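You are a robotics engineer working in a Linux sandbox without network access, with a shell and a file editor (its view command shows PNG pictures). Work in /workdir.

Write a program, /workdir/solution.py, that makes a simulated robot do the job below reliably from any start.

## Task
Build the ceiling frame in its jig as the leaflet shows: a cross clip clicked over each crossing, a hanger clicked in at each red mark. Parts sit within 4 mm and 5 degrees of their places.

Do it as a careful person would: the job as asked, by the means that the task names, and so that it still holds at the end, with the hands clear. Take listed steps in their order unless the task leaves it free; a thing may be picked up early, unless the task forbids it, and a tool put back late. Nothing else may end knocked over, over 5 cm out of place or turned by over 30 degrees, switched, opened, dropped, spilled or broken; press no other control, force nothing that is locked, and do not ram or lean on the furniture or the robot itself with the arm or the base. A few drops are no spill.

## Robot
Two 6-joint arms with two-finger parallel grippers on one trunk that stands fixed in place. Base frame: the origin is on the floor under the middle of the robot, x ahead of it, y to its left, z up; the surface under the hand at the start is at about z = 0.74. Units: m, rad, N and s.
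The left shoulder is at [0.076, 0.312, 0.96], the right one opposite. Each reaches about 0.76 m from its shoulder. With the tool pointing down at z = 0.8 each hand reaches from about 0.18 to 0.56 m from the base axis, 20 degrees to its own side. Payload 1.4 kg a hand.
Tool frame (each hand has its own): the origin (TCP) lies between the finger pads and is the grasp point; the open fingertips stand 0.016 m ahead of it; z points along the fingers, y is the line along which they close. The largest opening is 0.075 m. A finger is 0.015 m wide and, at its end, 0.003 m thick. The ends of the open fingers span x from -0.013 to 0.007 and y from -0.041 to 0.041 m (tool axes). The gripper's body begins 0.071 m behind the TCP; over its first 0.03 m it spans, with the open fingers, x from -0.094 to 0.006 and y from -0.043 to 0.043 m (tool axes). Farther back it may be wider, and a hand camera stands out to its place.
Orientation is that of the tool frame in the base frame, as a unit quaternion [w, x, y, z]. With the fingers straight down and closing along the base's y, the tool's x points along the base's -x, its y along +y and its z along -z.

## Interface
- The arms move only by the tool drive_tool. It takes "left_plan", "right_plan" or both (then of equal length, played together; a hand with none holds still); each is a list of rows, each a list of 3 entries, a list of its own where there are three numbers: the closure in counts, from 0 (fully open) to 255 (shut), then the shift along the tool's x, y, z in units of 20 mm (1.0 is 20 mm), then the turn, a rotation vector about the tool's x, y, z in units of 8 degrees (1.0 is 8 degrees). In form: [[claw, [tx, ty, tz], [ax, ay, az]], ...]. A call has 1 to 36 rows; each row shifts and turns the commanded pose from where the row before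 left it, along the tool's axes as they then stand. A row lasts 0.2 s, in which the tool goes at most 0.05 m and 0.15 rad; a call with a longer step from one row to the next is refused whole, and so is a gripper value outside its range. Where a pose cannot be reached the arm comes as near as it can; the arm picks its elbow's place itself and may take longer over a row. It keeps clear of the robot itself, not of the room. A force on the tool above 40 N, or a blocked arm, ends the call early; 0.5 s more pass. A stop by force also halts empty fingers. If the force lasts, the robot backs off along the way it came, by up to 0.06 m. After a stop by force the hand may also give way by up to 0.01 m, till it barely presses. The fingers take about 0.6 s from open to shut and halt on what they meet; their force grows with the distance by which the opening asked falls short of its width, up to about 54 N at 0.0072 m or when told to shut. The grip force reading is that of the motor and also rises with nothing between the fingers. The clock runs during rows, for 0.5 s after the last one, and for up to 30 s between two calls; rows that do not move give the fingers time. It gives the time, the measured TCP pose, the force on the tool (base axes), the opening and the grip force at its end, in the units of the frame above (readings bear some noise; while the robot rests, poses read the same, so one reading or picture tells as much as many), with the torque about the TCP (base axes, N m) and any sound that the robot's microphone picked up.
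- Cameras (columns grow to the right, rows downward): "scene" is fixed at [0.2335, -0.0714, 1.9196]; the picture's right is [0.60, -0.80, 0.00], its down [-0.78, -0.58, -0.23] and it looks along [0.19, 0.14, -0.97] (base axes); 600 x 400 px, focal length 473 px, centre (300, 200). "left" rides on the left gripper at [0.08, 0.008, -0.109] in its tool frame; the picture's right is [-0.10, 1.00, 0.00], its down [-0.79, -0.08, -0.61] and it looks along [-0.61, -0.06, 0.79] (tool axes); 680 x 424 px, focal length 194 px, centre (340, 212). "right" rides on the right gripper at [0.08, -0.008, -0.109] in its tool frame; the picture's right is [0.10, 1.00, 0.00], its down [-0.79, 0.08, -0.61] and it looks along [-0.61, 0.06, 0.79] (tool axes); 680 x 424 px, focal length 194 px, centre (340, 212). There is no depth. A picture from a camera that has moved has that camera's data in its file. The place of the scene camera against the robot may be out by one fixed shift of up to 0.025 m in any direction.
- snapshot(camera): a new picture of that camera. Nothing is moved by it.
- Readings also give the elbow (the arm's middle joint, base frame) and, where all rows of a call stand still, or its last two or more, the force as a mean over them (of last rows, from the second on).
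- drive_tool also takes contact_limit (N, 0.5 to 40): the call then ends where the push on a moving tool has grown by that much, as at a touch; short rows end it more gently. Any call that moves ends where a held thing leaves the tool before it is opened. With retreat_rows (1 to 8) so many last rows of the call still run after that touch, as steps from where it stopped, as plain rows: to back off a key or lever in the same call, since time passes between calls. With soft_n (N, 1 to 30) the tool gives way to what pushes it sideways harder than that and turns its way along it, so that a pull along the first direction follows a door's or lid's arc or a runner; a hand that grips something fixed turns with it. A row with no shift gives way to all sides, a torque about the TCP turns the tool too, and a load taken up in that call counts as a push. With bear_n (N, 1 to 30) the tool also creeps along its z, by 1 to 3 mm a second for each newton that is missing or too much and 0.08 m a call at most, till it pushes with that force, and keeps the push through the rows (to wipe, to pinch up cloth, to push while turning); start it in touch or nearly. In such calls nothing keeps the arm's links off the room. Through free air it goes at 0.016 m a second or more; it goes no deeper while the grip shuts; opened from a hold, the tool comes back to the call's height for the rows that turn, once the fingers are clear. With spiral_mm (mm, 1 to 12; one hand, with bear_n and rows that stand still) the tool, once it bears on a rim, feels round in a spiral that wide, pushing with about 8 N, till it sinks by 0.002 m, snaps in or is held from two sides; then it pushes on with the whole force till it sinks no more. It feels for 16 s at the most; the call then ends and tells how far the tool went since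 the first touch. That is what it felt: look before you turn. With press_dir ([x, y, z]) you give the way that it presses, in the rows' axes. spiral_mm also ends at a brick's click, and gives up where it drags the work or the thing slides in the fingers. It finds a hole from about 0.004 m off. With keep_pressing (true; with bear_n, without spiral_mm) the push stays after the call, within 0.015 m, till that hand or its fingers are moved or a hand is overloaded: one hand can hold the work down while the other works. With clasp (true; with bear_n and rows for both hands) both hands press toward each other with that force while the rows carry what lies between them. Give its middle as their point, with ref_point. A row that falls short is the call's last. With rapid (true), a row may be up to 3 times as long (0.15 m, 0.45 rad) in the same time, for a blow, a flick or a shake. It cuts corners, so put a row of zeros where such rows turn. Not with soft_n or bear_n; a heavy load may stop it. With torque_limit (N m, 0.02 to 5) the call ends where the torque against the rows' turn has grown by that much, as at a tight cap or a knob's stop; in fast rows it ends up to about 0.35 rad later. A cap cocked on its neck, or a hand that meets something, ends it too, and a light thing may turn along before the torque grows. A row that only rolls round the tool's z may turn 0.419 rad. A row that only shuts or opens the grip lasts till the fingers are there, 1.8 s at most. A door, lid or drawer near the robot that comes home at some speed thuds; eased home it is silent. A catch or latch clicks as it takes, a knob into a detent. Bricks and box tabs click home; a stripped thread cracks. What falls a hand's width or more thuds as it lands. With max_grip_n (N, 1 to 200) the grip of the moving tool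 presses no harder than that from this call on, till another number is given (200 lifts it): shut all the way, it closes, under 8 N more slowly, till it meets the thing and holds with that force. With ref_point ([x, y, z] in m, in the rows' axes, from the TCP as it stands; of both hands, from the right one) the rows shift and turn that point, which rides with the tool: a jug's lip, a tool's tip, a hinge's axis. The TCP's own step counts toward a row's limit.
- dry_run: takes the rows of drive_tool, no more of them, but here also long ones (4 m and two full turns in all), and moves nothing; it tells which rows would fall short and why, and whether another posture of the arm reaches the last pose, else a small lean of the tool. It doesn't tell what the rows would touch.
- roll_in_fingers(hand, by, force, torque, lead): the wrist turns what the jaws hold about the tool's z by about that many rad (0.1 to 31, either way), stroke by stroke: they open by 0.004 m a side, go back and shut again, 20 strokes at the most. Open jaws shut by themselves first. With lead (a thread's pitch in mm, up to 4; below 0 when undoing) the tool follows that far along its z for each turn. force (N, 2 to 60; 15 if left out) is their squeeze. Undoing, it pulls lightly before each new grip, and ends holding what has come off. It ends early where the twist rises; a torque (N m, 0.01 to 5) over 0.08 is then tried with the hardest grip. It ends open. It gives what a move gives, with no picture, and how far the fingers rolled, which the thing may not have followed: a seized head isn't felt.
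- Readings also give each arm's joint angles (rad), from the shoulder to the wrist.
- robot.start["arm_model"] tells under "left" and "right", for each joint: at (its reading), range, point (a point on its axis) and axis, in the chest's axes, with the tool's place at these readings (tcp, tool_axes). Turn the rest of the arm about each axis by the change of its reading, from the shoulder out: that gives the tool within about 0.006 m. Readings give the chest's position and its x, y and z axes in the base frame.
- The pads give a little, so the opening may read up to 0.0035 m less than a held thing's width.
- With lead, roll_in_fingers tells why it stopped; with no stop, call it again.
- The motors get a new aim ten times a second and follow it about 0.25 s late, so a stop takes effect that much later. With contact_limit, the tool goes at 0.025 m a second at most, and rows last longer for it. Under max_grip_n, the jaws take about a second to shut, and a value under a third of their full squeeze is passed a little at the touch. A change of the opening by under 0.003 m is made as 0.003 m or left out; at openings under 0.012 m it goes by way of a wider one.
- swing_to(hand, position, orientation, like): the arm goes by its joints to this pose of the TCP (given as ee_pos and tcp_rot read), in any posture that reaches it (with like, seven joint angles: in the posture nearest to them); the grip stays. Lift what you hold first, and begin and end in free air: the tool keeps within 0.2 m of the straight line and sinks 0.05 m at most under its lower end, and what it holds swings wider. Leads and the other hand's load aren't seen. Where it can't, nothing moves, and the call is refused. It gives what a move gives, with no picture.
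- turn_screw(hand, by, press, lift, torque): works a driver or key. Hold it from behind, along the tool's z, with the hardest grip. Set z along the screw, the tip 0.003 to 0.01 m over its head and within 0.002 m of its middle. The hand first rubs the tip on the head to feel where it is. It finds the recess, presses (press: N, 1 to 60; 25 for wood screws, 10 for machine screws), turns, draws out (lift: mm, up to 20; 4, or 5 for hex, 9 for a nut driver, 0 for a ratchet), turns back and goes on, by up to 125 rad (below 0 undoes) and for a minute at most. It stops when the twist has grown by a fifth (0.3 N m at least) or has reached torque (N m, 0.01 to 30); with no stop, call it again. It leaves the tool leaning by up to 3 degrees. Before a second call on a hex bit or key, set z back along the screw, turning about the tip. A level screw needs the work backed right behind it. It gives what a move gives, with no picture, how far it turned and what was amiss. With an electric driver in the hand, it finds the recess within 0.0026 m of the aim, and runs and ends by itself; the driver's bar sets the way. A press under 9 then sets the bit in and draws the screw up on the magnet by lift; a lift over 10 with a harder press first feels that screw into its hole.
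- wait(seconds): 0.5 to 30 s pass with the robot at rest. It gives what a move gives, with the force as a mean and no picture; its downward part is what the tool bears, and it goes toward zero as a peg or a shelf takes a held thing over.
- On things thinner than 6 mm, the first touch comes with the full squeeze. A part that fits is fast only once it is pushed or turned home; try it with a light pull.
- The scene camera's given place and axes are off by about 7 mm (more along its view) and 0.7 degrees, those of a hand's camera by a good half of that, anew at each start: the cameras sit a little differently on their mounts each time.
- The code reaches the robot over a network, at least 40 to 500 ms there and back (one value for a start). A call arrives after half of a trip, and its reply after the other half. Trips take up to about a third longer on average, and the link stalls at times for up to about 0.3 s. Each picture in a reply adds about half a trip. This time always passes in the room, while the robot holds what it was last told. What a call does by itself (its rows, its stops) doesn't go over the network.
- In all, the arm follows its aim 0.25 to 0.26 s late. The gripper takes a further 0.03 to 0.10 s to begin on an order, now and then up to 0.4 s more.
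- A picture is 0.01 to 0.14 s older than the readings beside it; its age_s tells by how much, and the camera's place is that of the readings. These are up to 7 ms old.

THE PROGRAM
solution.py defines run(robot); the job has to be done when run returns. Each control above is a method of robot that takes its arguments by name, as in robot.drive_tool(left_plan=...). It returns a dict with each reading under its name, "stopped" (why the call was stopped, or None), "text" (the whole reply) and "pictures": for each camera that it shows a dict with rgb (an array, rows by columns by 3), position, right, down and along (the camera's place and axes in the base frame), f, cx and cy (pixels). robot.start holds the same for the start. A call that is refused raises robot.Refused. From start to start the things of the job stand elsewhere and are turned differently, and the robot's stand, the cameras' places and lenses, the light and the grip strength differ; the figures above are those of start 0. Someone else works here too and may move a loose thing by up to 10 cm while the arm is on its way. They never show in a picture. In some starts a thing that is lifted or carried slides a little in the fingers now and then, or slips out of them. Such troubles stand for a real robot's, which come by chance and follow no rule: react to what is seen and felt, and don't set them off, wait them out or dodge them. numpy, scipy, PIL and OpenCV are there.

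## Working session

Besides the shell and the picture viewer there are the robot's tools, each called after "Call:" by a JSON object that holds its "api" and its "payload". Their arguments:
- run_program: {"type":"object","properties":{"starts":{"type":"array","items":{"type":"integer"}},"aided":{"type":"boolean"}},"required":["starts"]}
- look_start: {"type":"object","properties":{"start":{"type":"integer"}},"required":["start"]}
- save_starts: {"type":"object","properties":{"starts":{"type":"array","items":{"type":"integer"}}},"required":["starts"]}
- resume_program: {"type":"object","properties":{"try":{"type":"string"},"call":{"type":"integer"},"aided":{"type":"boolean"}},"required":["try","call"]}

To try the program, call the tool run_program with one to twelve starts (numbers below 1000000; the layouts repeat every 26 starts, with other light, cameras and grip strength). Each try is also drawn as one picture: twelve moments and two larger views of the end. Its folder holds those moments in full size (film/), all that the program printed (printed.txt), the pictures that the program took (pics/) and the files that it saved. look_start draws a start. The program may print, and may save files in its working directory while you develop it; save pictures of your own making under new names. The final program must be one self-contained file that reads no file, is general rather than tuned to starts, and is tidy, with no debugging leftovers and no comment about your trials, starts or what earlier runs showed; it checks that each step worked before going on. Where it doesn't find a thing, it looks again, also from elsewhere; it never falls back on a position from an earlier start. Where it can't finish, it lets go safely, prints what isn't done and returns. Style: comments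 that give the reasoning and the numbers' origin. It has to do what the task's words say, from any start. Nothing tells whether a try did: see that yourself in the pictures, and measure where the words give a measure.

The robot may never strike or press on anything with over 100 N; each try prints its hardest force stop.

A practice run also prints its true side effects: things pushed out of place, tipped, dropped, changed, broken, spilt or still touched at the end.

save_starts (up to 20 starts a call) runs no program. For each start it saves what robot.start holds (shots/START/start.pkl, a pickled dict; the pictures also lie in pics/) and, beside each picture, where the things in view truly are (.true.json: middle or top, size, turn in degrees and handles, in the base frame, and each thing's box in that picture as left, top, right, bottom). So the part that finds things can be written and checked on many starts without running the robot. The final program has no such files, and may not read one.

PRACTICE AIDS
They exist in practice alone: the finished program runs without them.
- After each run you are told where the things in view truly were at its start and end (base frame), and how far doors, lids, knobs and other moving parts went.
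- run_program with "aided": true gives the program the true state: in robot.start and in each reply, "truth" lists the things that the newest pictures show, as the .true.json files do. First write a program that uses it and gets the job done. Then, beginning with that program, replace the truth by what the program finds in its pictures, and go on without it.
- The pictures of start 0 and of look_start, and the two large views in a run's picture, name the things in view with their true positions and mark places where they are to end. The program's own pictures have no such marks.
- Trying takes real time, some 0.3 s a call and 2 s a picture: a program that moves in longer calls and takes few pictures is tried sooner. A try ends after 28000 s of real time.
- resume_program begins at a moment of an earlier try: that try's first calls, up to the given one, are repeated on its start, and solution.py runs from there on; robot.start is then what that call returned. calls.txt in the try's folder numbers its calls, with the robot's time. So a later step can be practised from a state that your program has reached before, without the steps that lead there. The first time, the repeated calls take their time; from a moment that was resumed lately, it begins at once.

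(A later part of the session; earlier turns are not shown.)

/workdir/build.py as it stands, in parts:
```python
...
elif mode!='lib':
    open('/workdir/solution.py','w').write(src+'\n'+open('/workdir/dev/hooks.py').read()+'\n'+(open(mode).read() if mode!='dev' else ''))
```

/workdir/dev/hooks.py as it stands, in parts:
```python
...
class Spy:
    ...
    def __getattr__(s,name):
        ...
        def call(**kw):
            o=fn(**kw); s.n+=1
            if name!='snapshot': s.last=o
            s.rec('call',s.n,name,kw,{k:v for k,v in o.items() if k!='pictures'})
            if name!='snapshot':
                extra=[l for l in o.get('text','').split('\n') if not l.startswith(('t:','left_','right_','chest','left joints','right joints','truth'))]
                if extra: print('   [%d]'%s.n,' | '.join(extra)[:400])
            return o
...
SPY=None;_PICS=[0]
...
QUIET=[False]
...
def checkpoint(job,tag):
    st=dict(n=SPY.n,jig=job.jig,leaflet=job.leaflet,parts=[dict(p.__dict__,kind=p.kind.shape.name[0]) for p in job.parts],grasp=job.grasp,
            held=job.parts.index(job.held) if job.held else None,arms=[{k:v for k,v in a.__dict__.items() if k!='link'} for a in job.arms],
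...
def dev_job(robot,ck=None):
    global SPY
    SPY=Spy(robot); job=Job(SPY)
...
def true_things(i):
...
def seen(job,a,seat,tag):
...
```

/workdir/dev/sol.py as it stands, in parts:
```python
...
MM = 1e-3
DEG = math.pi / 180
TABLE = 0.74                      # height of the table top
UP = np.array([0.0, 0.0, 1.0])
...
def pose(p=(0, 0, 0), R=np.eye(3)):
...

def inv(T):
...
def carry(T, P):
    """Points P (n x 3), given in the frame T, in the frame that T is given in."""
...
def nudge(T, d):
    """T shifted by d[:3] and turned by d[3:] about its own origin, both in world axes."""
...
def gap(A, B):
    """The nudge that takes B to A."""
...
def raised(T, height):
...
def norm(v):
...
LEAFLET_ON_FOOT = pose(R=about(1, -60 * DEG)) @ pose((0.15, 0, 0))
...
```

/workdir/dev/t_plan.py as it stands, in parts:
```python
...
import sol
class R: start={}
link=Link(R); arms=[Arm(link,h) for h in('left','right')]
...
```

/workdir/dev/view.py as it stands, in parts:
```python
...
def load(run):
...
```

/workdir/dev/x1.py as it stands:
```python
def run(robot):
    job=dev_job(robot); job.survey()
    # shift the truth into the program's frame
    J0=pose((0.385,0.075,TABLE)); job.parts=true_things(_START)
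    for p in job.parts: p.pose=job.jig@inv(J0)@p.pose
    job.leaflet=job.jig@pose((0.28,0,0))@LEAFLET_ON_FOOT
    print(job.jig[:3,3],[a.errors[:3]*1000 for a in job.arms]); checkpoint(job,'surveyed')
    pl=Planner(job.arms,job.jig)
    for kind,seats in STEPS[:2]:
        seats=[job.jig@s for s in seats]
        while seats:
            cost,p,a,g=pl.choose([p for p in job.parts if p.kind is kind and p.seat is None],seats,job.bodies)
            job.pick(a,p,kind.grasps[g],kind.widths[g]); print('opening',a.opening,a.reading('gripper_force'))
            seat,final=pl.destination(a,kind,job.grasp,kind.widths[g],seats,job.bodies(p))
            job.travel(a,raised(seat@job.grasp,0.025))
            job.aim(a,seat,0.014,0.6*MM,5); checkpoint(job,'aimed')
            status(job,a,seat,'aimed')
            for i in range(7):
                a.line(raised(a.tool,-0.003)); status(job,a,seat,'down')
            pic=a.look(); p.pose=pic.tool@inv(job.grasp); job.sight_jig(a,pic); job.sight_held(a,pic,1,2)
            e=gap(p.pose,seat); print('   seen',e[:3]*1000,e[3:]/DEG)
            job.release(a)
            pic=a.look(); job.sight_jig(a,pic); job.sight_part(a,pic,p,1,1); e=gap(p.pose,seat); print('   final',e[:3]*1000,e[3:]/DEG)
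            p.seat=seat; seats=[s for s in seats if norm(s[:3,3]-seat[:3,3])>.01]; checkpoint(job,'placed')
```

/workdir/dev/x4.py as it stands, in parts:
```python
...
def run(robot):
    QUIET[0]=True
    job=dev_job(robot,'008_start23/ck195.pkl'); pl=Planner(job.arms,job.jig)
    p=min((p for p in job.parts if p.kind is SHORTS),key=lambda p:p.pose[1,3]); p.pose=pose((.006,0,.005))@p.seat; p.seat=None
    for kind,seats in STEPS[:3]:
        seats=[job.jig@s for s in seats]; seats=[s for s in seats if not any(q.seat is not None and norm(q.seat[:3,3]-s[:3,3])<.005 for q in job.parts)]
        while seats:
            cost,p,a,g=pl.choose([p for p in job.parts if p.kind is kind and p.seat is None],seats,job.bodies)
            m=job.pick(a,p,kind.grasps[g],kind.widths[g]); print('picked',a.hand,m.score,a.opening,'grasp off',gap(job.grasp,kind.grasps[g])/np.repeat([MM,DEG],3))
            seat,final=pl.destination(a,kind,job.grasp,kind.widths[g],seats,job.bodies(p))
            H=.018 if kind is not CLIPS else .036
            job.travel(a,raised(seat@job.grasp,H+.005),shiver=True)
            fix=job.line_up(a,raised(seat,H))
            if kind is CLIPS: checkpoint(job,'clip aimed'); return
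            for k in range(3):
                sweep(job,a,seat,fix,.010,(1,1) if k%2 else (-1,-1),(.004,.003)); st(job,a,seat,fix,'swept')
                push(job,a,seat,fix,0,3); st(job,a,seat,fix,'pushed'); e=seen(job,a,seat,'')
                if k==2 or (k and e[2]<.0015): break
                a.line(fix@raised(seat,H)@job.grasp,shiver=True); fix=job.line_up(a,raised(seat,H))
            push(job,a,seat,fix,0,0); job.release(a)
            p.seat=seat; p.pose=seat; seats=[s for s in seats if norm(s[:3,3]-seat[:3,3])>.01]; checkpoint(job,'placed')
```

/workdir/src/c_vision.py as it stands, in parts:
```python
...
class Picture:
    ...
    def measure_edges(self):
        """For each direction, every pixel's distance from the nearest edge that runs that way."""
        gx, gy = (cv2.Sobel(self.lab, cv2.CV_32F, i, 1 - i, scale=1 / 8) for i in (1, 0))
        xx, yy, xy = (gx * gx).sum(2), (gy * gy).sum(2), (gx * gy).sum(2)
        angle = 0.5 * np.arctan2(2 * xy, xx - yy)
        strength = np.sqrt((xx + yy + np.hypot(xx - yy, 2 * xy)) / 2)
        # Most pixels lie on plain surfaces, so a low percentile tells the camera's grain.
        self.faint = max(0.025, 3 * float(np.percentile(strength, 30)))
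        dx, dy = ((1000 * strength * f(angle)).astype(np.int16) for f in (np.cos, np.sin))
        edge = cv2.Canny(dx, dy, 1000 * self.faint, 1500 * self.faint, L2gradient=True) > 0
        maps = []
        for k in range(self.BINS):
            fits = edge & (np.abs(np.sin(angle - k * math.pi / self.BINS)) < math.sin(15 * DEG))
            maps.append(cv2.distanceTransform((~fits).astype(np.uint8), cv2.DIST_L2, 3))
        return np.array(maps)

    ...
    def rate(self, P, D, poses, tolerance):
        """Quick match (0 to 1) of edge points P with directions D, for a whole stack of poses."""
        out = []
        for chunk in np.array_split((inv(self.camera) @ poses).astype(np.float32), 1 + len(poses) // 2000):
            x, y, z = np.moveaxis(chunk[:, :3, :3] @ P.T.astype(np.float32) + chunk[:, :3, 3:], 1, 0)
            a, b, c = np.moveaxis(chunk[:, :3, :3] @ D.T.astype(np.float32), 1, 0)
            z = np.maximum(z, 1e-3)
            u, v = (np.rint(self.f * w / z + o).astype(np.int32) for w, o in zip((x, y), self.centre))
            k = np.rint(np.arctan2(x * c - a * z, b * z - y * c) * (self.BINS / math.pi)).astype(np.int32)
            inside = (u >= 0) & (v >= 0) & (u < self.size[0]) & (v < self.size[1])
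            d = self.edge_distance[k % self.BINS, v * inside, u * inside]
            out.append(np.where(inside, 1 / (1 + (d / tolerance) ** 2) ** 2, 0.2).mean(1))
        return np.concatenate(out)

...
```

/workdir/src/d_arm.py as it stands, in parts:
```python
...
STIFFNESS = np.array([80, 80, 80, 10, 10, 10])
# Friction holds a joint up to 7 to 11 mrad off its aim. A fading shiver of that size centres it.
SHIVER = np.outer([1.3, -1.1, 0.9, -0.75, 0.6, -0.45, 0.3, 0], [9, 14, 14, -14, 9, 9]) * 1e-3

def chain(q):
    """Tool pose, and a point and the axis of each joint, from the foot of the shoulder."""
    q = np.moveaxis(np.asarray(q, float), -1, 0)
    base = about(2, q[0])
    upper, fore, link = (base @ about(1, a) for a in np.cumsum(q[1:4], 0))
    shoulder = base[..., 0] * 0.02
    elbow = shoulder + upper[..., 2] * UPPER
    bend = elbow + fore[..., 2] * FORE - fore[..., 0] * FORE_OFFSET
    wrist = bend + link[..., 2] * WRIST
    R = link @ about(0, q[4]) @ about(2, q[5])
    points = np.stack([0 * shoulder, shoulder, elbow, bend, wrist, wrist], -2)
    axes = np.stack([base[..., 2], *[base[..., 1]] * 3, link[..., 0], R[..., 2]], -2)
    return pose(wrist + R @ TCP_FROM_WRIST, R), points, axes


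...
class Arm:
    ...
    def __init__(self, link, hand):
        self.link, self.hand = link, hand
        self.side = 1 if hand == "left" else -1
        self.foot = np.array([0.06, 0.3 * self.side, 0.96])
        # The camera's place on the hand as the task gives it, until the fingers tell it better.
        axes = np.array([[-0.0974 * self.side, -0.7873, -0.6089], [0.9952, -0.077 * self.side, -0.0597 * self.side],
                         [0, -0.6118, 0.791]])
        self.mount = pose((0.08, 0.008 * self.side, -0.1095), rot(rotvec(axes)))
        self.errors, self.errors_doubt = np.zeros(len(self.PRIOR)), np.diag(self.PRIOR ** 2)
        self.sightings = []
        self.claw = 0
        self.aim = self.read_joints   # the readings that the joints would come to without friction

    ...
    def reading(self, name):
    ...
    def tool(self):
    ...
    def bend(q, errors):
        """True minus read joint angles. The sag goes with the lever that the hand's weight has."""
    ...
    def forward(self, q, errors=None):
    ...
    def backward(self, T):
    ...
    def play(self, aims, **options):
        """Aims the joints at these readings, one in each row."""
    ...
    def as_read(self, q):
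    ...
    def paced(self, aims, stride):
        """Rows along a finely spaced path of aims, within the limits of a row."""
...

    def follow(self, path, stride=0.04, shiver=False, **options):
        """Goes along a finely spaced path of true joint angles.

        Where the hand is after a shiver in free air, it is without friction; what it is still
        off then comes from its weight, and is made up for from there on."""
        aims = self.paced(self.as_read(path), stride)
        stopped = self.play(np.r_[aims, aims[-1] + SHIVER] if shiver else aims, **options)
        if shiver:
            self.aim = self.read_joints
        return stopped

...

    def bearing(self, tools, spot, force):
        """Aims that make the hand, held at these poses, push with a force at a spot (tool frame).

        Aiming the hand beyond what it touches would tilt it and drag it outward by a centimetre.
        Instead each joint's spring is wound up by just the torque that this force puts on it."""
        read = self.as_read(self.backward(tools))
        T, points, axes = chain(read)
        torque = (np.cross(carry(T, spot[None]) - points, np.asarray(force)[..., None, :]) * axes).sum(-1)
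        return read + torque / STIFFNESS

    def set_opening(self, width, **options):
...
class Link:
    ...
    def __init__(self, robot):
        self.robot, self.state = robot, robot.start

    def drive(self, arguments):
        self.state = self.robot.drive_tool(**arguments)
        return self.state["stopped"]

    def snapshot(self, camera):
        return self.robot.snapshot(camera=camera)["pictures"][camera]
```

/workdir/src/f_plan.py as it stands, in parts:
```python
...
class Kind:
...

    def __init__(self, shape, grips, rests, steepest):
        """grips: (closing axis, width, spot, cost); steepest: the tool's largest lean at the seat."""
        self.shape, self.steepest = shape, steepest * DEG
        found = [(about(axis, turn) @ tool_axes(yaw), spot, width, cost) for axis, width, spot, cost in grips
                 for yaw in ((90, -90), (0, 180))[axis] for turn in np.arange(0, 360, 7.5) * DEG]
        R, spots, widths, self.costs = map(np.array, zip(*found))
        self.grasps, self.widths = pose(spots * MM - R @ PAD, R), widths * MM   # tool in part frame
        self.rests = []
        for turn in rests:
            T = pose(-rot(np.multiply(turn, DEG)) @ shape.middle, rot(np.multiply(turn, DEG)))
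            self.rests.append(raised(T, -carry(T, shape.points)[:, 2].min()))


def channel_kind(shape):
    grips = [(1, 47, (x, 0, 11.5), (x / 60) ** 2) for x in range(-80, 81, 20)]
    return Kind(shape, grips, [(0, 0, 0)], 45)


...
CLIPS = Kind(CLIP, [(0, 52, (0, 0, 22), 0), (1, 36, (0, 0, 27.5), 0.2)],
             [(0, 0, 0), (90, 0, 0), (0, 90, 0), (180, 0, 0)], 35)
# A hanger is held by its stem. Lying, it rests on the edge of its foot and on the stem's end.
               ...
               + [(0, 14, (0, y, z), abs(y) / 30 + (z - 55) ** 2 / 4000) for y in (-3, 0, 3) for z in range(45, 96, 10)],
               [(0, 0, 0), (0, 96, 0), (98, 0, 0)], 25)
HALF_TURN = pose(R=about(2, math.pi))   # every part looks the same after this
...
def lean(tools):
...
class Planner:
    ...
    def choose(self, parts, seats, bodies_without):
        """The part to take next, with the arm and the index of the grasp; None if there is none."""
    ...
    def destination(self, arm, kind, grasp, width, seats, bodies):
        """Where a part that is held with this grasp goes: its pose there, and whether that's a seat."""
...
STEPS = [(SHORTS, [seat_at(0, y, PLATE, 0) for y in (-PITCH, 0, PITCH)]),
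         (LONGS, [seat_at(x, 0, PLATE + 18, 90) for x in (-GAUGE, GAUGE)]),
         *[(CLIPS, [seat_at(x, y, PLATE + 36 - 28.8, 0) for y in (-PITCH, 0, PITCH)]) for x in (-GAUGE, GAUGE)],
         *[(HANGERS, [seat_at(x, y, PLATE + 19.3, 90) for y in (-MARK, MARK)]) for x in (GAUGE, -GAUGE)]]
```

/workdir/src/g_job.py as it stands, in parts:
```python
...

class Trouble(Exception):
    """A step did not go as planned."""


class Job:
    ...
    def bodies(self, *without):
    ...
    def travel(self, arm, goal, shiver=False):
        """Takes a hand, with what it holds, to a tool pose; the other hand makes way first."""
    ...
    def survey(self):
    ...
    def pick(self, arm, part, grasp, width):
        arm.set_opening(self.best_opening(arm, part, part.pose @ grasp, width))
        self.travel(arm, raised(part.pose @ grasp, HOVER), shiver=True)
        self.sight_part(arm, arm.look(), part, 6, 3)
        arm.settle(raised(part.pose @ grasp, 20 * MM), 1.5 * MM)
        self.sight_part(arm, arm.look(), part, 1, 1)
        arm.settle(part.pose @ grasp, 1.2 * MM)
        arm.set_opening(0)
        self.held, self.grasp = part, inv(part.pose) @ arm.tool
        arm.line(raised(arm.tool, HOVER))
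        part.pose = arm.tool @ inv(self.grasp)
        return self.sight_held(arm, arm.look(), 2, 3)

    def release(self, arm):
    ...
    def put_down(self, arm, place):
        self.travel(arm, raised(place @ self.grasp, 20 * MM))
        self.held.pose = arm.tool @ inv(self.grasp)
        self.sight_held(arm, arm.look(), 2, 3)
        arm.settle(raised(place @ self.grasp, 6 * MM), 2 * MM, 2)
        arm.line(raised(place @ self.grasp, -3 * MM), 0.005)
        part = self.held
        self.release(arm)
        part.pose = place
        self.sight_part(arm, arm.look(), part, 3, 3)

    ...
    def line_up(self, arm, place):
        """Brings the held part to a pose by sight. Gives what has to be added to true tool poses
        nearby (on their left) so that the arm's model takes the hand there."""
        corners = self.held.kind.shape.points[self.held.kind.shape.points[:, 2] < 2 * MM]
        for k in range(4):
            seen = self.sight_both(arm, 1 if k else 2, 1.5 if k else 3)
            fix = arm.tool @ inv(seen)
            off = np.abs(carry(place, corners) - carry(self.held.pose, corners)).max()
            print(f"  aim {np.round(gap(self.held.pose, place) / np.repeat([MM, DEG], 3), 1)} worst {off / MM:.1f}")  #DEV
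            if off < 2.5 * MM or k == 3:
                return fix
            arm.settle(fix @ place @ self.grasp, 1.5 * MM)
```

```bash
cd /workdir; python - <<'E'
s=open('src/d_arm.py').read()
a=s.index('# Friction holds a joint'); b=s.index('\n\ndef chain')
s=s[:a]+'''# Friction holds a joint 3 to 10 mrad behind its aim. A run-up, always from the same side and from
# above, makes that lag the same each time: the hand then lands within about 0.6 mm.
RUN_UP = np.outer([1, 1, 0.66, 0.33, 0], [-14, -30, -25, 25, -16, -16]) * 1e-3
'''+s[b:]
s=s.replace("# the readings that the joints would come to without friction","# the readings that the joints are expected to come to")
a=s.index('    def follow(self'); b=s.index('    def bearing')
s=s[:a]+'''    def follow(self, path, stride=0.04, run_up=False):
        """Goes along a finely spaced path of true joint angles. What the hand is still off after
        a run-up comes from its weight, and is made up for from there on."""
        aims = self.paced(self.as_read(path), stride)
        stopped = self.play(np.r_[aims, aims[-1] + RUN_UP] if run_up else aims)
        if run_up:
            self.aim = self.read_joints
        return stopped

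    def line(self, goal, stride=0.02, run_up=False):
        """Goes straight to a true tool pose."""
        start = self.forward(self.aim + self.bend(self.aim, self.errors))
        return self.follow(self.backward(nudge(start, np.outer(np.linspace(0, 1, 9)[1:], gap(goal, start)))),
                           stride, run_up)

    def settle(self, goal, tolerance=1 * MM, tries=2):
        """Height counts half: it is the least repeatable, and the least important."""
        for _ in range(tries):
            self.line(goal, run_up=True)
            miss = gap(goal, self.tool)
            if norm(miss[:3] * (1, 1, 0.5)) < tolerance and norm(miss[3:]) * 0.12 < tolerance:
                break

'''+s[b:]
s=s.replace('''        self.robot, self.state = robot, robot.start

    def drive(self, arguments):
        self.state = self.robot.drive_tool(**arguments)
''','''        self.robot, self.state = robot, robot.start
        self.clicks = 0

    def drive(self, arguments):
        self.state = self.robot.drive_tool(**arguments)
        self.clicks += "click" in self.state["text"]
''')
open('src/d_arm.py','w').write(s)

s=open('src/c_vision.py').read()
s=s.replace('''            maps.append(cv2.distanceTransform((~fits).astype(np.uint8), cv2.DIST_L2, 3))
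''','''            distance = cv2.distanceTransform((~fits).astype(np.uint8), cv2.DIST_L2, 3)
            maps.append(np.minimum(4 * distance, 255).astype(np.uint8))
''').replace("every pixel's distance from the nearest edge that runs that way.","every pixel's distance (in quarters) from the nearest edge that runs that way.")
s=s.replace('''        out = []
        for chunk''','''        out, worth = [], (1 / (1 + (np.arange(256) / (4 * tolerance)) ** 2) ** 2).astype(np.float32)
        for chunk''').replace("np.where(inside, 1 / (1 + (d / tolerance) ** 2) ** 2, 0.2)","np.where(inside, worth[d], 0.2)")
open('src/c_vision.py','w').write(s)

s=open('src/f_plan.py').read()
s=s.replace('''    def __init__(self, shape, grips, rests, steepest):
        """grips: (closing axis, width, spot, cost); steepest: the tool's largest lean at the seat."""
        self.shape, self.steepest = shape, steepest * DEG
''','''    def __init__(self, shape, grips, rests, steepest, rims, clicks):
        """grips: (closing axis, width, spot, cost); steepest: the tool's largest lean at the seat;
        rims: (height over the seat, sideways reach in x and y, dip in x and y) of each narrow
        place on the way in, see Job.pass_rim."""
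        self.shape, self.steepest, self.clicks = shape, steepest * DEG, clicks
        self.rims = [[np.multiply(value, MM) for value in rim] for rim in rims]
''').replace("[(0, 0, 0)], 45)","[(0, 0, 0)], 45, [(10, (3, 3), (4, 3))], clicks=False)").replace("(180, 0, 0)], 35)","(180, 0, 0)], 35,\n             [(28.8, (2.5, 0), (-3, 0)), (5.5, (0, 1.5), (0, 2))], clicks=True)").replace("(98, 0, 0)], 25)","(98, 0, 0)], 25,\n               [(17, (0, 2.5), (0, 2)), (6, (2, 0), (1.5, 0))], clicks=True)")
open('src/f_plan.py','w').write(s)

s=open('src/g_job.py').read().replace('shiver','run_up')
s=s.replace("        arm.settle(part.pose @ grasp, 1.2 * MM)\n","        arm.settle(raised(part.pose @ grasp, 16 * MM))\n        arm.line(part.pose @ grasp, 0.008)\n")
s=s.replace("self.travel(arm, raised(place @ self.grasp, 20 * MM))","self.travel(arm, raised(place @ self.grasp, 20 * MM), run_up=True)")
s=s.replace('''        arm.settle(raised(place @ self.grasp, 6 * MM), 2 * MM, 2)
        arm.line(raised(place @ self.grasp, -3 * MM), 0.005)
''','''        arm.settle(raised(place @ self.grasp, 10 * MM), 2 * MM)
        self.press(arm, place, 1.5)
        self.press(arm, arm.tool @ inv(self.grasp), 0)
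''')
s=s.replace('''        """Brings the held part to a pose by sight. Gives what has to be added to true tool poses
        nearby (on their left) so that the arm's model takes the hand there."""''','''        """Brings the held part to a pose by sight. Gives the arm model's error there: a true pose
        nearby is reached by aiming at this error times that pose."""''')
s=s.replace("off = np.abs(carry(place, corners) - carry(self.held.pose, corners)).max()","off = np.abs((carry(place, corners) - carry(self.held.pose, corners)) * (1, 1, 0.5)).max()").replace("if off < 2.5 * MM or k == 3:","if off < 2 * MM or k == 3:")
s+='''
    def height_over(self, arm, seat):
        return (arm.tool @ inv(self.grasp))[2, 3] - seat[2, 3]

    def press(self, arm, place, force):
        """Holds the part at a pose and pushes it straight down with this force."""
        aims = arm.bearing(place @ self.grasp, inv(self.grasp)[:3, 3], -force * UP)
        return arm.play(arm.paced(np.linspace(arm.aim, aims, 9), 0.006 + 0.0005 * force))

    def pass_rim(self, arm, seat, rim, attempt):
        """Works the part past a place where it has less play than the hand's aim is good for.

        It comes down off-centre with one edge dipped, so that this edge is sure to be inside,
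        and slides over under a light push until the edge meets the wall and the rest drops in.
        Then it is levelled and twisted a little to and fro. Each attempt takes another corner."""
        height, reach, dip = rim
        size = (self.held.kind.shape.hi - self.held.kind.shape.lo)[:2]
        lead = np.array([(1, 1), (-1, -1), (1, -1), (-1, 1)][attempt % 4]) * (reach > 0)
        tilt = (lead * dip / size)[::-1] * (-1, 1)
        over, depth, tilted, twist, down, side = SWEEP.T
        moves = np.c_[np.outer(over, lead * reach), np.maximum(height - depth * MM, 0), np.outer(tilted, tilt),
                      twist * min(1.5 * DEG, 6 * MM / size[0])]
        force = np.outer(down, -UP) + np.outer(side, seat[:3, :2] @ lead)
        aims = arm.bearing(seat @ nudge(np.eye(4), moves) @ self.grasp, inv(self.grasp)[:3, 3], force)
        arm.play(np.r_[arm.paced(np.linspace(arm.aim, aims[0], 9), 0.008), aims])
'''
s=s.replace('''class Trouble(''','''# The rows of Job.pass_rim: share of the reach, depth under the rim (mm), share of the dip, share
# of the twist, push downward and push sideways (N).
SWEEP = np.array([
    (-1, -3, 1, 0, 0, 0), (-1, 0, 1, 0, 1, 0), (-1, 2, 1, 0, 2, 0), (-1, 3, 1, 0, 2, 0), (-1, 3, 1, 0, 2, 0),
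    (-0.5, 3, 1, 0, 2, 0.2), (0, 3, 1, 0, 2, 0.4), (0.3, 3, 1, 0, 2, 0.7), (0.7, 4, 1, 0, 2, 0.7),
    (0.7, 4, 1, 0, 2, 0.7), (0.3, 5, 0.6, 1, 2, 0.7), (0.3, 5, 0.3, 1, 2, 0.5), (0, 6, 0, -1, 2, 0.2),
    (0, 6, 0, -1, 2, 0), (0, 6, 0, 1, 2, 0), (0, 6, 0, 1, 2, 0), (0, 6, 0, -0.5, 2, 0), (0, 6, 0, 0, 2, 0)])


class Trouble(''')
open('src/g_job.py','w').write(s)
s=open('dev/hooks.py').read()
s=s.replace("if extra: print('   [%d]'%s.n,' | '.join(extra)[:400])","if extra: print('   [%d]'%s.n,' | '.join(extra)[:250])")
s+='''def st(job,a,seat,tag):
    e=gap(a.tool@inv(job.grasp),seat); T=a.tool@inv(job.grasp); F=np.array(a.reading('force')); M=np.array(a.reading('torque'))+np.cross(a.tool[:3,3]-T[:3,3],[0,0,F[2]])
    print('  ',tag,'[%d]'%SPY.n,np.round(e[:3]*1000,1),np.round(e[3:]/DEG,1),'F',F,'M',np.round(M,2),a.opening); return e
def true_jig(i):
    o=_pk.load(open('/workdir/dev/jigs.pkl','rb')); p=o[i%26,'left'][2][:2,3]*.6+o[i%26,'right'][2][:2,3]*.4
    return pose((round((p[0]-.335)/.05)*.05+.335,round((p[1]-.025)/.05)*.05+.025,TABLE))
'''
open('dev/hooks.py','w').write(s)
E
cat > dev/x6.py <<'E'
def insert(job,a,seat):
    kind=job.held.kind; H=kind.rims[0][0]+.008
    job.travel(a,raised(seat@job.grasp,H+.005),run_up=True)
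    for k in range(4):
        S=job.line_up(a,raised(seat,H))@seat; c=job.link.clicks
        if k==0 and kind.clicks: checkpoint(job,'aimed')
        for rim in kind.rims:
            job.pass_rim(a,S,rim,k); e=st(job,a,S,'rim %.0f'%(rim[0]*1000))
            if e[2]>rim[0]-.002 and rim is not kind.rims[-1]: break
        else:
            for F in ((5,9,13,17,21,25) if kind.clicks else (3,)):
                job.press(a,raised(S,max(0,job.height_over(a,S)) if kind.clicks else 0),F); e=st(job,a,S,'F %d'%F)
                if job.link.clicks>c: break
            job.press(a,raised(S,job.height_over(a,S)),1); st(job,a,S,'relaxed')
            e=seen(job,a,seat,'')
            if job.link.clicks>c or e[2]<.002: return True
        a.line(raised(S,H)@job.grasp,run_up=True)
    return False
def run(robot):
    QUIET[0]=True
    job=dev_job(robot); job.survey(); job.parts=true_things(_START)
    for p in job.parts: p.pose=job.jig@inv(true_jig(_START))@p.pose
    job.leaflet=job.jig@pose((0.28,0,0))@LEAFLET_ON_FOOT
    checkpoint(job,'surveyed'); pl=Planner(job.arms,job.jig)
    for kind,seats in (STEPS[0],STEPS[1],STEPS[2],STEPS[4],STEPS[5]):
        seats=[job.jig@s for s in seats]; n=0
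        while seats and n<5:
            n+=1; c=pl.choose([p for p in job.parts if p.kind is kind and p.seat is None],seats,job.bodies)
            if c is None: print('no plan',kind.shape.name); break
            cost,p,a,g=c
            try:
                m=job.pick(a,p,kind.grasps[g],kind.widths[g]); print('picked',kind.shape.name,a.hand,'lean %.0f'%(lean(a.tool)/DEG),round(m.score,2),a.opening,'grasp off',gap(job.grasp,kind.grasps[g])/np.repeat([MM,DEG],3))
                if a.opening<kind.widths[g]-.005: raise Trouble('empty')
                seat,final=pl.destination(a,kind,job.grasp,kind.widths[g],seats,job.bodies(p))
                if not final: job.put_down(a,seat); print('put down',gap(p.pose,seat)/np.repeat([MM,DEG],3)); continue
                ok=insert(job,a,seat); job.release(a)
                p.seat=seat; p.pose=seat; seats=[s for s in seats if norm(s[:3,3]-seat[:3,3])>.01]; checkpoint(job,'placed %s'%ok)
            except Trouble as t:
                print('TROUBLE',t); job.held=None; a.set_opening(.075); a.line(raised(a.tool,.05))
                if not kind.clicks: return
                job.parts.remove(p)
E
python build.py dev/x6.py; cd dev; python t_plan.py 7 22 3 4 9 13 14 15
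```

```text
Traceback (most recent call last):
  File "/workdir/dev/t_plan.py", line 4, in <module>
    link=Link(R); arms=[Arm(link,h) for h in('left','right')]
                        ~~~^^^^^^^^
  File "/workdir/dev/sol.py", line 512, in __init__
    self.aim = self.read_joints   # the readings that the joints are expected to come to
               ^^^^^^^^^^^^^^^^
  File "/workdir/dev/sol.py", line 525, in read_joints
    w, x, y, z = self.reading("tcp_rot")
                 ~~~~~~~~~~~~^^^^^^^^^^^
  File "/workdir/dev/sol.py", line 517, in reading
    return self.link.state[f"{self.hand}_{name}"]
           ~~~~~~~~~~~~~~~^^^^^^^^^^^^^^^^^^^^^^^
KeyError: 'left_tcp_rot'
```

```bash
cd /workdir/dev; sed -i "s/^class R: start={}/class R: start=pickle.load(open('\/workdir\/shots\/0\/start.pkl','rb'))/" t_plan.py; (python t_plan.py 7 22 3 4 9 & python t_plan.py 13 14 15 17 18; wait)
```

```text
13 [ 0.39 -0.03] 15 10s 15 sL0>0 sL7>7 sL30>30 lR0>0 lR0>0 cL14>14 cR22>22 cR22>22 cR22>22 cL30>30 cL30>30 hR0>0 hR43~52 hR14>14 !!ha[[0.34, -0.45], [0.69, -0.44]]
7 [0.39 0.18] 15 15s 19 sL0>0 sL7>7 sL7>7 lL7>7 lL22>22 cL7>7 cL22>22 cL14>14 cL22>22 cL30>30 cR37~37 cL0>0 hR36~59 hL0>0 hR36~59 hL0>0 hR36~59 hL0>0 !!ha[[0.53, -0.24]]
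14 [0.39 0.03] 15 14s 17 sL0>0 sL7>7 sL14>14 lR0>0 lR7>7 cL7>7 cR22>22 cL22>22 cL22>22 cR37>37 cL45~45 cL0>0 hR36~59 hL0>0 hR36~59 hR0>0 !!ha[[0.33, -0.38], [0.53, -0.4]]
22 [0.34 0.08] 15 17s 17 sL0>0 sL7>7 sL7>7 lR0>0 lR7>7 cL0>0 cL7>7 cL14>14 cR7>7 cR22>22 cL22>22 hR0>0 hR36~59 hL0>0 hR28~67 hR0>0 !!ha[[0.29, -0.34]]
15 [0.34 0.03] 15 16s 18 sL0>0 sL7>7 sL7>7 lR0>0 lR0>0 cL0>0 cL7>7 cL7>7 cR7>7 cR14>14 cL22>22 hR43~52 hR0>0 hR36~59 hL0>0 hR36~59 hR0>0 !!ha[[0.25, -0.48]]
3 [0.34 0.08] 15 18s 19 sL0>0 sL7>7 sL7>7 lR0>0 lR7>7 cL0>0 cL0>0 cL14>14 cR7>7 cR14>14 cL22>22 hR43~52 hR0>0 hR43~52 hL0>0 hR36~59 hR0>0 hR36~59 hL0>0
17 [0.39 0.18] 15 15s 19 sL0>0 sL7>7 sL14>14 lL7>7 lR14>14 cL14>14 cL7>7 cL22>22 cL30>30 cR45~45 cL0>0 !!cl[[0.63, 0.07]] hR43~52 hL0>0 hL43~52 hL0>0 hR43~52 hL0>0 !!ha[[0.47, -0.25]]
18 [0.34 0.08] 15 14s 18 sL0>0 sL7>7 sL7>7 lR0>0 lR7>7 cL7>7 cR14>14 cL14>14 cR22>22 cL22>22 cL30>30 hR0>0 hR43~52 hL0>0 hR36~59 hR0>0 hR36~59 hL0>0
4 [0.39 0.03] 15 22s 13 sL0>0 sL7>7 sL14>14 lR0>0 lR7>7 cL14>14 cR22>22 cR22>22 cL30>30 cL30>30 !!cl[[0.6, -0.01]] !!ha[[0.34, -0.5], [0.28, -0.38], [0.41, -0.52], [0.41, -0.37]] !!ha[[0.34, -0.5], [0.28, -0.38], [0.41, -0.52], [0.41, -0.37]]
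9 [0.34 0.08] 15 22s 18 sL0>0 sL7>7 sL7>7 lR0>0 lR7>7 cL0>0 cL7>7 cL7>7 cL22>22 cR22>22 cL30>30 hR36~59 hR0>0 hR36~59 hL0>0 hR36~59 hR0>0 !!ha[[0.5, -0.32]]
```

Call:
{"api": "run_program", "payload": {"starts": [3,18,22,15], "aided": true}}

```text
start 3: the program ran to its end; ended at 481 s after 305 calls; force stops 0; side effects: none; picture: runs/014_start3/film.png
truly, at the start (base frame, m): short ceiling channel middle [0.384, 0.348, 0.749], turned 3.0 degrees; short ceiling channel middle [0.329, 0.44, 0.749], turned 178.0 degrees; short ceiling channel middle [0.316, 0.593, 0.749], turned 165.0 degrees; long ceiling channel middle [0.365, -0.175, 0.749], turned -1.0 degrees; long ceiling channel middle [0.441, -0.252, 0.749], turned 176.0 degrees; gold cross clip middle [0.6, 0.407, 0.755], turned 171.0 degrees; gold cross clip middle [0.543, 0.233, 0.755], turned 2.0 degrees; gold cross clip middle [0.515, 0.173, 0.755], turned -18.0 degrees; gold cross clip middle [0.519, 0.027, 0.755], turned -93.0 degrees; gold cross clip middle [0.53, -0.061, 0.755], turned 0.0 degrees; gold cross clip middle [0.535, -0.125, 0.755], turned 5.0 degrees; ceiling hanger middle [0.286, -0.35, 0.753], turned -138.0 degrees; ceiling hanger middle [0.272, -0.458, 0.753], turned -52.0 degrees; ceiling hanger middle [0.369, -0.436, 0.753], turned 97.0 degrees; ceiling hanger middle [0.587, -0.375, 0.753], turned 141.0 degrees
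truly, at the end (base frame, m): short ceiling channel middle [0.335, -0.049, 0.761], turned 0.0 degrees; short ceiling channel middle [0.336, 0.075, 0.761], turned 180.0 degrees; short ceiling channel middle [0.335, 0.2, 0.761], turned 180.0 degrees; long ceiling channel middle [0.275, 0.075, 0.779], turned 90.0 degrees; long ceiling channel middle [0.394, 0.076, 0.779], turned -90.0 degrees; gold cross clip middle [0.6, 0.407, 0.755], turned 171.0 degrees; gold cross clip middle [0.275, -0.049, 0.776], turned 0.0 degrees; gold cross clip middle [0.275, 0.076, 0.776], turned -180.0 degrees; gold cross clip middle [0.274, 0.202, 0.781], turned -180.0 degrees; gold cross clip middle [0.53, -0.061, 0.755], turned 0.0 degrees; gold cross clip middle [0.535, -0.125, 0.755], turned 5.0 degrees; ceiling hanger middle [0.286, -0.35, 0.753], turned -138.0 degrees; ceiling hanger middle [0.27, -0.456, 0.753], turned -53.0 degrees; ceiling hanger middle [0.307, -0.429, 0.763], turned 16.0 degrees; ceiling hanger middle [0.453, -0.461, 0.753], turned 55.0 degrees
 [-1.7  1.7  4.4] [0.4 0.1 0.1] F [-1.8  0.   6.5] M [ 0.14 -0.14 -0.01] 0.051
   F 9 [201] [-1.8  1.1  3.9] [0.5 0.1 0.1] F [ 1.4 -1.7  9.6] M [ 0.19 -0.01  0.  ] 0.051
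   F 13 [202] [-2.1  1.3  3.1] [0.5 0.2 0.1] F [-0.9 -1.6 14.5] M [ 0.28 -0.02 -0.01] 0.051
   F 17 [203] [-2.3  1.3  2.7] [0.5 0.2 0.1] F [ 0.1 -3.1 18.1] M [ 0.35  0.06 -0.01] 0.051
   F 21 [204] [-2.5  0.9  1.2] [ 0.3  0.3 -0. ] F [-1.1 -3.  20.5] M [ 0.38 -0.14  0.09] 0.0512
   F 25 [205] [-2.9 -2.6 -5. ] [-0.1  0.5  0.2] F [-0.1 -2.4 22.5] M [ 0.31 -0.02  0.08] 0.0512
   relaxed [206] [-1.2 -2.3 -2.4] [-0.1  0.   0.2] F [ 1.1 -3.   4.4] M [0.17 0.18 0.08] 0.051
   seen  [-1.03  0.82 -0.12] [12.41 -0.24  0.09]
== call 209 t 313 real 873: placed True
picked clip left lean 15 0.77 0.0512 grasp off [ 0.2   0.1  -0.25 -1.31  0.15  0.58]
  aim [0.8 2.4 6.5 0.5 0.4 0.1] worst 3.4
  aim [ 0.9 -1.2  2.8 -0.3 -0.5 -0.1] worst 1.6
== call 225 t 338 real 942: aimed
   rim 29 [226] [ 1.9 -7.8 32.8] [-2.3  0.5  1. ] F [-1.3  0.3 22.3] M [0.1  0.67 0.04] 0.051
  aim [ -1.5   2.3 -17.1   1.    1.5   0.5] worst 9.1
  aim [-0.6  0.4  0.3  0.5  0.2 -0.2] worst 0.7
   rim 29 [232] [-2.2  0.6 24.5] [-0.   0.3  0.1] F [-1.9  0.7  7.7] M [-0.04 -0.13  0.01] 0.051
   rim 6 [233] [-1.8 -1.9  2.3] [-0.7  0.5  0.2] F [-0.2 -0.8  7. ] M [0.14 0.18 0.05] 0.051
   F 5 [234] [-1.9 -1.6  2.3] [-0.7  0.5  0.5] F [ 2.4 -1.3  7.1] M [ 0.18  0.22 -0.01] 0.051
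   F 9 [235] [-2.9 -1.6  1.8] [-0.4  0.7  0.1] F [-0.3  0.1  9.4] M [0.18 0.25 0.02] 0.051
   F 13 [236] [-3.  -1.4  1.2] [-0.2  0.7  0. ] F [ 0.2 -1.5 12.9] M [0.22 0.31 0.04] 0.051
   F 17 [237] [-4.  -1.4 -0.5] [-0.4  0.9  0.3] F [ 1.3 -2.5 14.1] M [0.3  0.32 0.06] 0.0512
   F 21 [238] [-5.6 -1.3 -2. ] [-0.4  1.   0.3] F [ 1.  -2.8 17.8] M [0.34 0.36 0.09] 0.051
   F 25 [239] [-7.6 -2.  -4.9] [-0.4  1.7  0.2] F [ 1.4 -4.1 17.1] M [0.33 0.04 0.04] 0.0512
   relaxed [240] [-1.8 -5.  -2.6] [-1.1  0.4  0.1] F [-0.6 -1.2  4.2] M [0.11 0.15 0.04] 0.0512
   seen  [-1.61 -4.04 -2.49] [-0.65  0.26  0.24]
== call 243 t 367 real 1058: placed True
picked hanger right lean 44 0.8 0.011 grasp off [ 0.15  0.49 -0.18  0.25  0.06  0.55]
put down [-3.08 -1.44 -0.15 -0.42  0.67  0.15]
TROUBLE no free way for the hand
picked hanger right lean 42 0.86 0.011 grasp off [ 1.7   0.61  1.06 -0.39 -0.12  0.35]
put down [0. 0. 0. 0. 0. 0.]
TROUBLE no free way for the hand
picked hanger right lean 37 0.8 0.0 grasp off [-27.9    1.19  -5.17   0.35   1.52  -0.56]
TROUBLE empty
no plan hanger

start 18: the program crashed; ended at 613 s after 345 calls; force stops 0; side effects: none; picture: runs/014_start18/film.png
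truly, at the start (base frame, m): short ceiling channel middle [0.307, 0.326, 0.749], turned 3.0 degrees; short ceiling channel middle [0.341, 0.395, 0.749], turned -1.0 degrees; short ceiling channel middle [0.342, 0.553, 0.749], turned -50.0 degrees; long ceiling channel middle [0.37, -0.19, 0.749], turned 0.0 degrees; long ceiling channel middle [0.365, -0.257, 0.749], turned 1.0 degrees; gold cross clip middle [0.64, 0.343, 0.755], turned -171.0 degrees; gold cross clip middle [0.517, 0.2, 0.755], turned -112.0 degrees; gold cross clip middle [0.54, 0.111, 0.755], turned -147.0 degrees; gold cross clip middle [0.565, 0.045, 0.755], turned 5.0 degrees; gold cross clip middle [0.553, -0.028, 0.755], turned -32.0 degrees; gold cross clip middle [0.535, -0.108, 0.755], turned -41.0 degrees; ceiling hanger middle [0.227, -0.362, 0.753], turned -4.0 degrees; ceiling hanger middle [0.375, -0.451, 0.753], turned 92.0 degrees; ceiling hanger middle [0.328, -0.339, 0.792], turned -69.0 degrees; ceiling hanger middle [0.478, -0.368, 0.753], turned -88.0 degrees
truly, at the end (base frame, m): short ceiling channel middle [0.335, 0.076, 0.761], turned 0.0 degrees; short ceiling channel middle [0.336, -0.049, 0.761], turned 0.0 degrees; short ceiling channel middle [0.334, 0.199, 0.761], turned -180.0 degrees; long ceiling channel middle [0.394, 0.075, 0.779], turned 90.0 degrees; long ceiling channel middle [0.275, 0.075, 0.779], turned 90.0 degrees; gold cross clip middle [0.64, 0.343, 0.755], turned -171.0 degrees; gold cross clip middle [0.275, 0.076, 0.775], turned -180.0 degrees; gold cross clip middle [0.275, -0.049, 0.776], turned -180.0 degrees; gold cross clip middle [0.565, 0.045, 0.755], turned 5.0 degrees; gold cross clip middle [0.274, 0.199, 0.775], turned 0.0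 degrees; gold cross clip middle [0.496, -0.179, 0.755], turned -48.0 degrees; ceiling hanger middle [0.274, 0.312, 0.792], turned -119.0 degrees; ceiling hanger middle [0.234, -0.166, 0.792], turned -60.0 degrees; ceiling hanger middle [0.292, -0.242, 0.753], turned 108.0 degrees; ceiling hanger middle [0.394, -0.405, 0.792], turned 120.0 degrees
so far: 3
   [283] stops so far: 3
   [285] stops so far: 3
   [286] stops so far: 3
   [287] stops so far: 3
   [288] stops so far: 3
   [289] stops so far: 3
picked hanger right lean 44 0.82 0.0111 grasp off [-0.57  0.11  0.93  0.11 -0.08  0.27]
   [291] stops so far: 3
   [293] stops so far: 3
   [294] stops so far: 3
   [295] stops so far: 3
   [296] stops so far: 3
   [297] stops so far: 3
put down [-1.14 -0.5   1.23  0.06  0.14 -0.03]
   [299] stops so far: 3
   [300] stops so far: 3
TROUBLE no free way for the hand
   [301] stops so far: 3
   [302] stops so far: 3
   [303] stops so far: 3
   [304] stops so far: 3
   [306] stops so far: 3
   [308] stops so far: 3
   [309] stops so far: 3
   [310] stops so far: 3
   [311] stops so far: 3
picked hanger right lean 45 0.79 0.011 grasp off [-7.28 -0.36 -2.02  0.59  0.29  0.2 ]
   [313] stops so far: 3
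   [315] stops so far: 3
   [316] stops so far: 3
   [317] stops so far: 3
   [318] stops so far: 3
   [319] stops so far: 3
put down [-1.68 -2.22  0.68  0.51  0.29  0.59]
   [321] stops so far: 3
TROUBLE no free way for the hand
   [322] stops so far: 3
   [323] left hand out of reach, approached as far as the arm can: row 3 (row 3: joint 4 at its end (1 is at the shoulder); short by 0.017 m and 0.0 rad) | stops so far: 3
   [324] stops so far: 3
   [325] stops so far: 3
   [327] stops so far: 3
   [329] stops so far: 3
   [330] stops so far: 3
   [331] stops so far: 3
   [332] stops so far: 3
   [333] stops so far: 3
picked hanger right lean 36 0.86 0.0111 grasp off [ 1.42 -0.33 -1.59  0.34  0.42 -0.63]
   [335] stops so far: 3
   [337] stops so far: 3
   [338] stops so far: 3
   [339] stops so far: 3
   [340] stops so far: 3
   [341] stops so far: 3
put down [-3.72 -1.21 -1.45 -0.56  0.58  0.41]
   [343] stops so far: 3
TROUBLE no free way for the hand
   [344] stops so far: 3
   [345] stops so far: 3
Traceback (most recent call last):
  File "solution.py", line 1228, in run
    n+=1; c=pl.choose([p for p in job.parts if p.kind is kind and p.seat is None],seats,job.bodies)
            ~~~~~~~~~^^^^^^^^^^^^^^^^^^^^^^^^^^^^^^^^^^^^^^^^^^^^^^^^^^^^^^^^^^^^^^^^^^^^^^^^^^^^^^
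  File "solution.py", line 881, in choose
    kind = parts[0].kind
           ~~~~~^^^
IndexError: list index out of range

start 22: the program crashed; ended at 544 s after 292 calls; force stops 0; side effects: cf hanger4 is still touched; picture: runs/014_start22/film.png
truly, at the start (base frame, m): short ceiling channel middle [0.319, 0.311, 0.749], turned 3.0 degrees; short ceiling channel middle [0.311, 0.405, 0.749], turned -4.0 degrees; short ceiling channel middle [0.374, 0.55, 0.749], turned -159.0 degrees; long ceiling channel middle [0.346, -0.185, 0.749], turned -1.0 degrees; long ceiling channel middle [0.365, -0.257, 0.749], turned 1.0 degrees; gold cross clip middle [0.537, 0.304, 0.755], turned 5.0 degrees; gold cross clip middle [0.53, 0.207, 0.755], turned -140.0 degrees; gold cross clip middle [0.563, 0.125, 0.755], turned -100.0 degrees; gold cross clip middle [0.533, 0.038, 0.755], turned 3.0 degrees; gold cross clip middle [0.543, -0.065, 0.755], turned -8.0 degrees; gold cross clip middle [0.532, -0.121, 0.755], turned 3.0 degrees; ceiling hanger middle [0.234, -0.338, 0.753], turned 179.0 degrees; ceiling hanger middle [0.325, -0.34, 0.792], turned -94.0 degrees; ceiling hanger middle [0.419, -0.435, 0.753], turned -84.0 degrees; ceiling hanger middle [0.405, -0.336, 0.753], turned -44.0 degrees; leaflet middle [0.708, 0.042, 0.873], turned -87.0 degrees
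truly, at the end (base frame, m): short ceiling channel middle [0.335, 0.076, 0.761], turned 0.0 degrees; short ceiling channel middle [0.336, -0.049, 0.761], turned 0.0 degrees; short ceiling channel middle [0.336, 0.201, 0.761], turned -180.0 degrees; long ceiling channel middle [0.276, 0.074, 0.779], turned 90.0 degrees; long ceiling channel middle [0.395, 0.076, 0.779], turned 90.0 degrees; gold cross clip middle [0.275, 0.076, 0.775], turned 0.0 degrees; gold cross clip middle [0.276, -0.049, 0.775], turned 179.0 degrees; gold cross clip middle [0.276, 0.201, 0.78], turned 180.0 degrees; gold cross clip middle [0.533, 0.038, 0.755], turned 3.0 degrees; gold cross clip middle [0.543, -0.065, 0.755], turned -8.0 degrees; gold cross clip middle [0.532, -0.121, 0.755], turned 3.0 degrees; ceiling hanger middle [0.234, -0.338, 0.753], turned 179.0 degrees; ceiling hanger middle [0.325, -0.34, 0.792], turned -94.0 degrees; ceiling hanger middle [0.393, -0.406, 0.792], turned -151.0 degrees; ceiling hanger middle [0.401, -0.336, 0.779], turned -50.0 degrees
  2.9 19.6] M [-0.6  -0.09  0.07] 0.051
   F 25 [224] [-1.3  4.2 -6.4] [ 0.6  0.4 -0.4] F [-1.8  1.4 23.2] M [-0.54 -0.34  0.07] 0.051
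   relaxed [225] [ 0.4 -3.3 -1.4] [-1.3  0.2 -0.6] F [-3.6  2.   4.3] M [-0.35 -0.39  0.18] 0.051
   seen  [ 0.6  -3.04 -0.66] [-1.7   0.61 -0.58]
== call 228 t 419 real 1115: placed True
picked clip left lean 16 0.69 0.051 grasp off [-0.37  1.66 -0.73  0.37  0.17  0.15]
  aim [-0.4  0.6  6.8  0.2 -0.3  0.4] worst 3.5
  aim [ 1.3  0.3  1.2 -0.6 -0.4 -0.3] worst 1.4
== call 243 t 444 real 1152: aimed
   rim 29 [244] [-1.2  1.  17.6] [ 0.   0.3 -0.3] F [ 0.5  0.2 -0.1] M [-0.    0.01 -0.02] 0.051
   rim 6 [245] [0.7 0.5 5.2] [ 0.2 -0.   0.2] F [-2.3 -1.3 12.8] M [ 0.24 -0.15  0.  ] 0.051
   F 5 [246] [0.8 0.5 5.5] [ 0.3 -0.2  0.2] F [-0.8 -0.7  7. ] M [ 0.18 -0.11 -0.01] 0.051
   F 9 [247] [0.5 0.8 5.3] [ 0.2 -0.1  0.1] F [-2.8 -1.5 11.6] M [ 0.18 -0.2   0.  ] 0.051
   F 13 [248] [0.3 0.3 5. ] [ 0.2 -0.2 -0.1] F [-1.4 -0.8 14.9] M [ 0.2  -0.1   0.04] 0.051
   F 17 [249] [0.8 0.1 3.2] [-0.1 -0.4 -0.1] F [-2.2 -1.5 17.2] M [ 0.34 -0.13  0.07] 0.051
   F 21 [250] [ 1.  -2.1 -1. ] [-0.3 -0.6 -0.5] F [ 0.  -2.3 14.9] M [ 0.33 -0.02 -0.02] 0.051
   F 25 [251] [-1.1 -1.4 -2.3] [-0.4 -0.3 -0.5] F [-0.7 -1.6 24.6] M [ 0.14  0.01 -0.01] 0.051
   relaxed [252] [ 1.1 -3.8 -0.7] [-0.9 -0.1 -0.3] F [-2.4 -1.3  3.5] M [ 0.07 -0.15 -0.02] 0.051
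   seen  [ 1.16 -1.48  0.35] [13.27  0.52 -0.36]
== call 255 t 466 real 1210: placed True
TROUBLE no free way for the hand
picked hanger right lean 36 0.85 0.0111 grasp off [ 1.23 -0.58 -0.74  0.19  0.29 -0.05]
put down [-5.25  0.5  -3.56 -0.18 -0.09 -0.59]
TROUBLE no free way for the hand
picked hanger right lean 30 0.89 0.0111 grasp off [ 0.77 -0.7  -1.23  0.13 -0.13 -0.8 ]
Traceback (most recent call last):
  File "solution.py", line 1235, in run
    if not final: job.put_down(a,seat); print('put down',gap(p.pose,seat)/np.repeat([MM,DEG],3)); continue
                  ~~~~~~~~~~~~^^^^^^^^
  File "solution.py", line 1066, in put_down
    self.travel(arm, raised(place @ self.grasp, 20 * MM), run_up=True)
                            ~~~~~~^~~~~~~~~~~~
ValueError: matmul: Input operand 0 does not have enough dimensions (has 0, gufunc core with signature (n?,k),(k,m?)->(n?,m?) requires 1)

start 15: the program ran to its end; ended at 89 s after 50 calls; force stops 0; side effects: none; picture: runs/014_start15/film.png
truly, at the start (base frame, m): short ceiling channel middle [0.347, 0.273, 0.749], turned 3.0 degrees; short ceiling channel middle [0.421, 0.38, 0.749], turned -4.0 degrees; short ceiling channel middle [0.492, 0.47, 0.749], turned -176.0 degrees; long ceiling channel middle [0.369, -0.233, 0.749], turned -1.0 degrees; long ceiling channel middle [0.457, -0.33, 0.749], turned -4.0 degrees; gold cross clip middle [0.539, 0.256, 0.755], turned -56.0 degrees; gold cross clip middle [0.528, 0.185, 0.755], turned 10.0 degrees; gold cross clip middle [0.525, 0.127, 0.755], turned -2.0 degrees; gold cross clip middle [0.524, -0.018, 0.755], turned -3.0 degrees; gold cross clip middle [0.508, -0.098, 0.755], turned -15.0 degrees; gold cross clip middle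 [0.576, -0.166, 0.755], turned -5.0 degrees; ceiling hanger middle [0.214, -0.441, 0.753], turned 131.0 degrees; ceiling hanger middle [0.32, -0.444, 0.753], turned 32.0 degrees; ceiling hanger middle [0.392, -0.492, 0.753], turned -121.0 degrees; ceiling hanger middle [0.523, -0.49, 0.753], turned -132.0 degrees
truly, at the end (base frame, m): short ceiling channel middle [0.341, 0.023, 0.767], turned -1.0 degrees; short ceiling channel middle [0.421, 0.38, 0.749], turned -4.0 degrees; short ceiling channel middle [0.492, 0.47, 0.749], turned -176.0 degrees; long ceiling channel middle [0.369, -0.233, 0.749], turned -1.0 degrees; long ceiling channel middle [0.457, -0.33, 0.749], turned -4.0 degrees; gold cross clip middle [0.539, 0.256, 0.755], turned -56.0 degrees; gold cross clip middle [0.528, 0.185, 0.755], turned 10.0 degrees; gold cross clip middle [0.525, 0.127, 0.755], turned -2.0 degrees; gold cross clip middle [0.524, -0.018, 0.755], turned -3.0 degrees; gold cross clip middle [0.508, -0.098, 0.755], turned -15.0 degrees; gold cross clip middle [0.576, -0.166, 0.755], turned -5.0 degrees; ceiling hanger middle [0.214, -0.441, 0.753], turned 131.0 degrees; ceiling hanger middle [0.32, -0.444, 0.753], turned 32.0 degrees; ceiling hanger middle [0.392, -0.492, 0.753], turned -121.0 degrees; ceiling hanger middle [0.523, -0.49, 0.753], turned -132.0 degrees; leaflet middle [0.705, 0.085, 0.873], turned -92.0 degrees
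== call 37 t 64 real 123: surveyed
picked short channel left lean 1 0.83 0.0465 grasp off [ 2.86  0.21 -0.91 -0.03 -0.37 -0.02]
   [48] stopped in row 16 (left hand): the held thing left the tool; the commanded pose is now the measured one
TROUBLE stopped in row 16 (left hand): the held thing left the tool; the commanded pose is now the measured one
```

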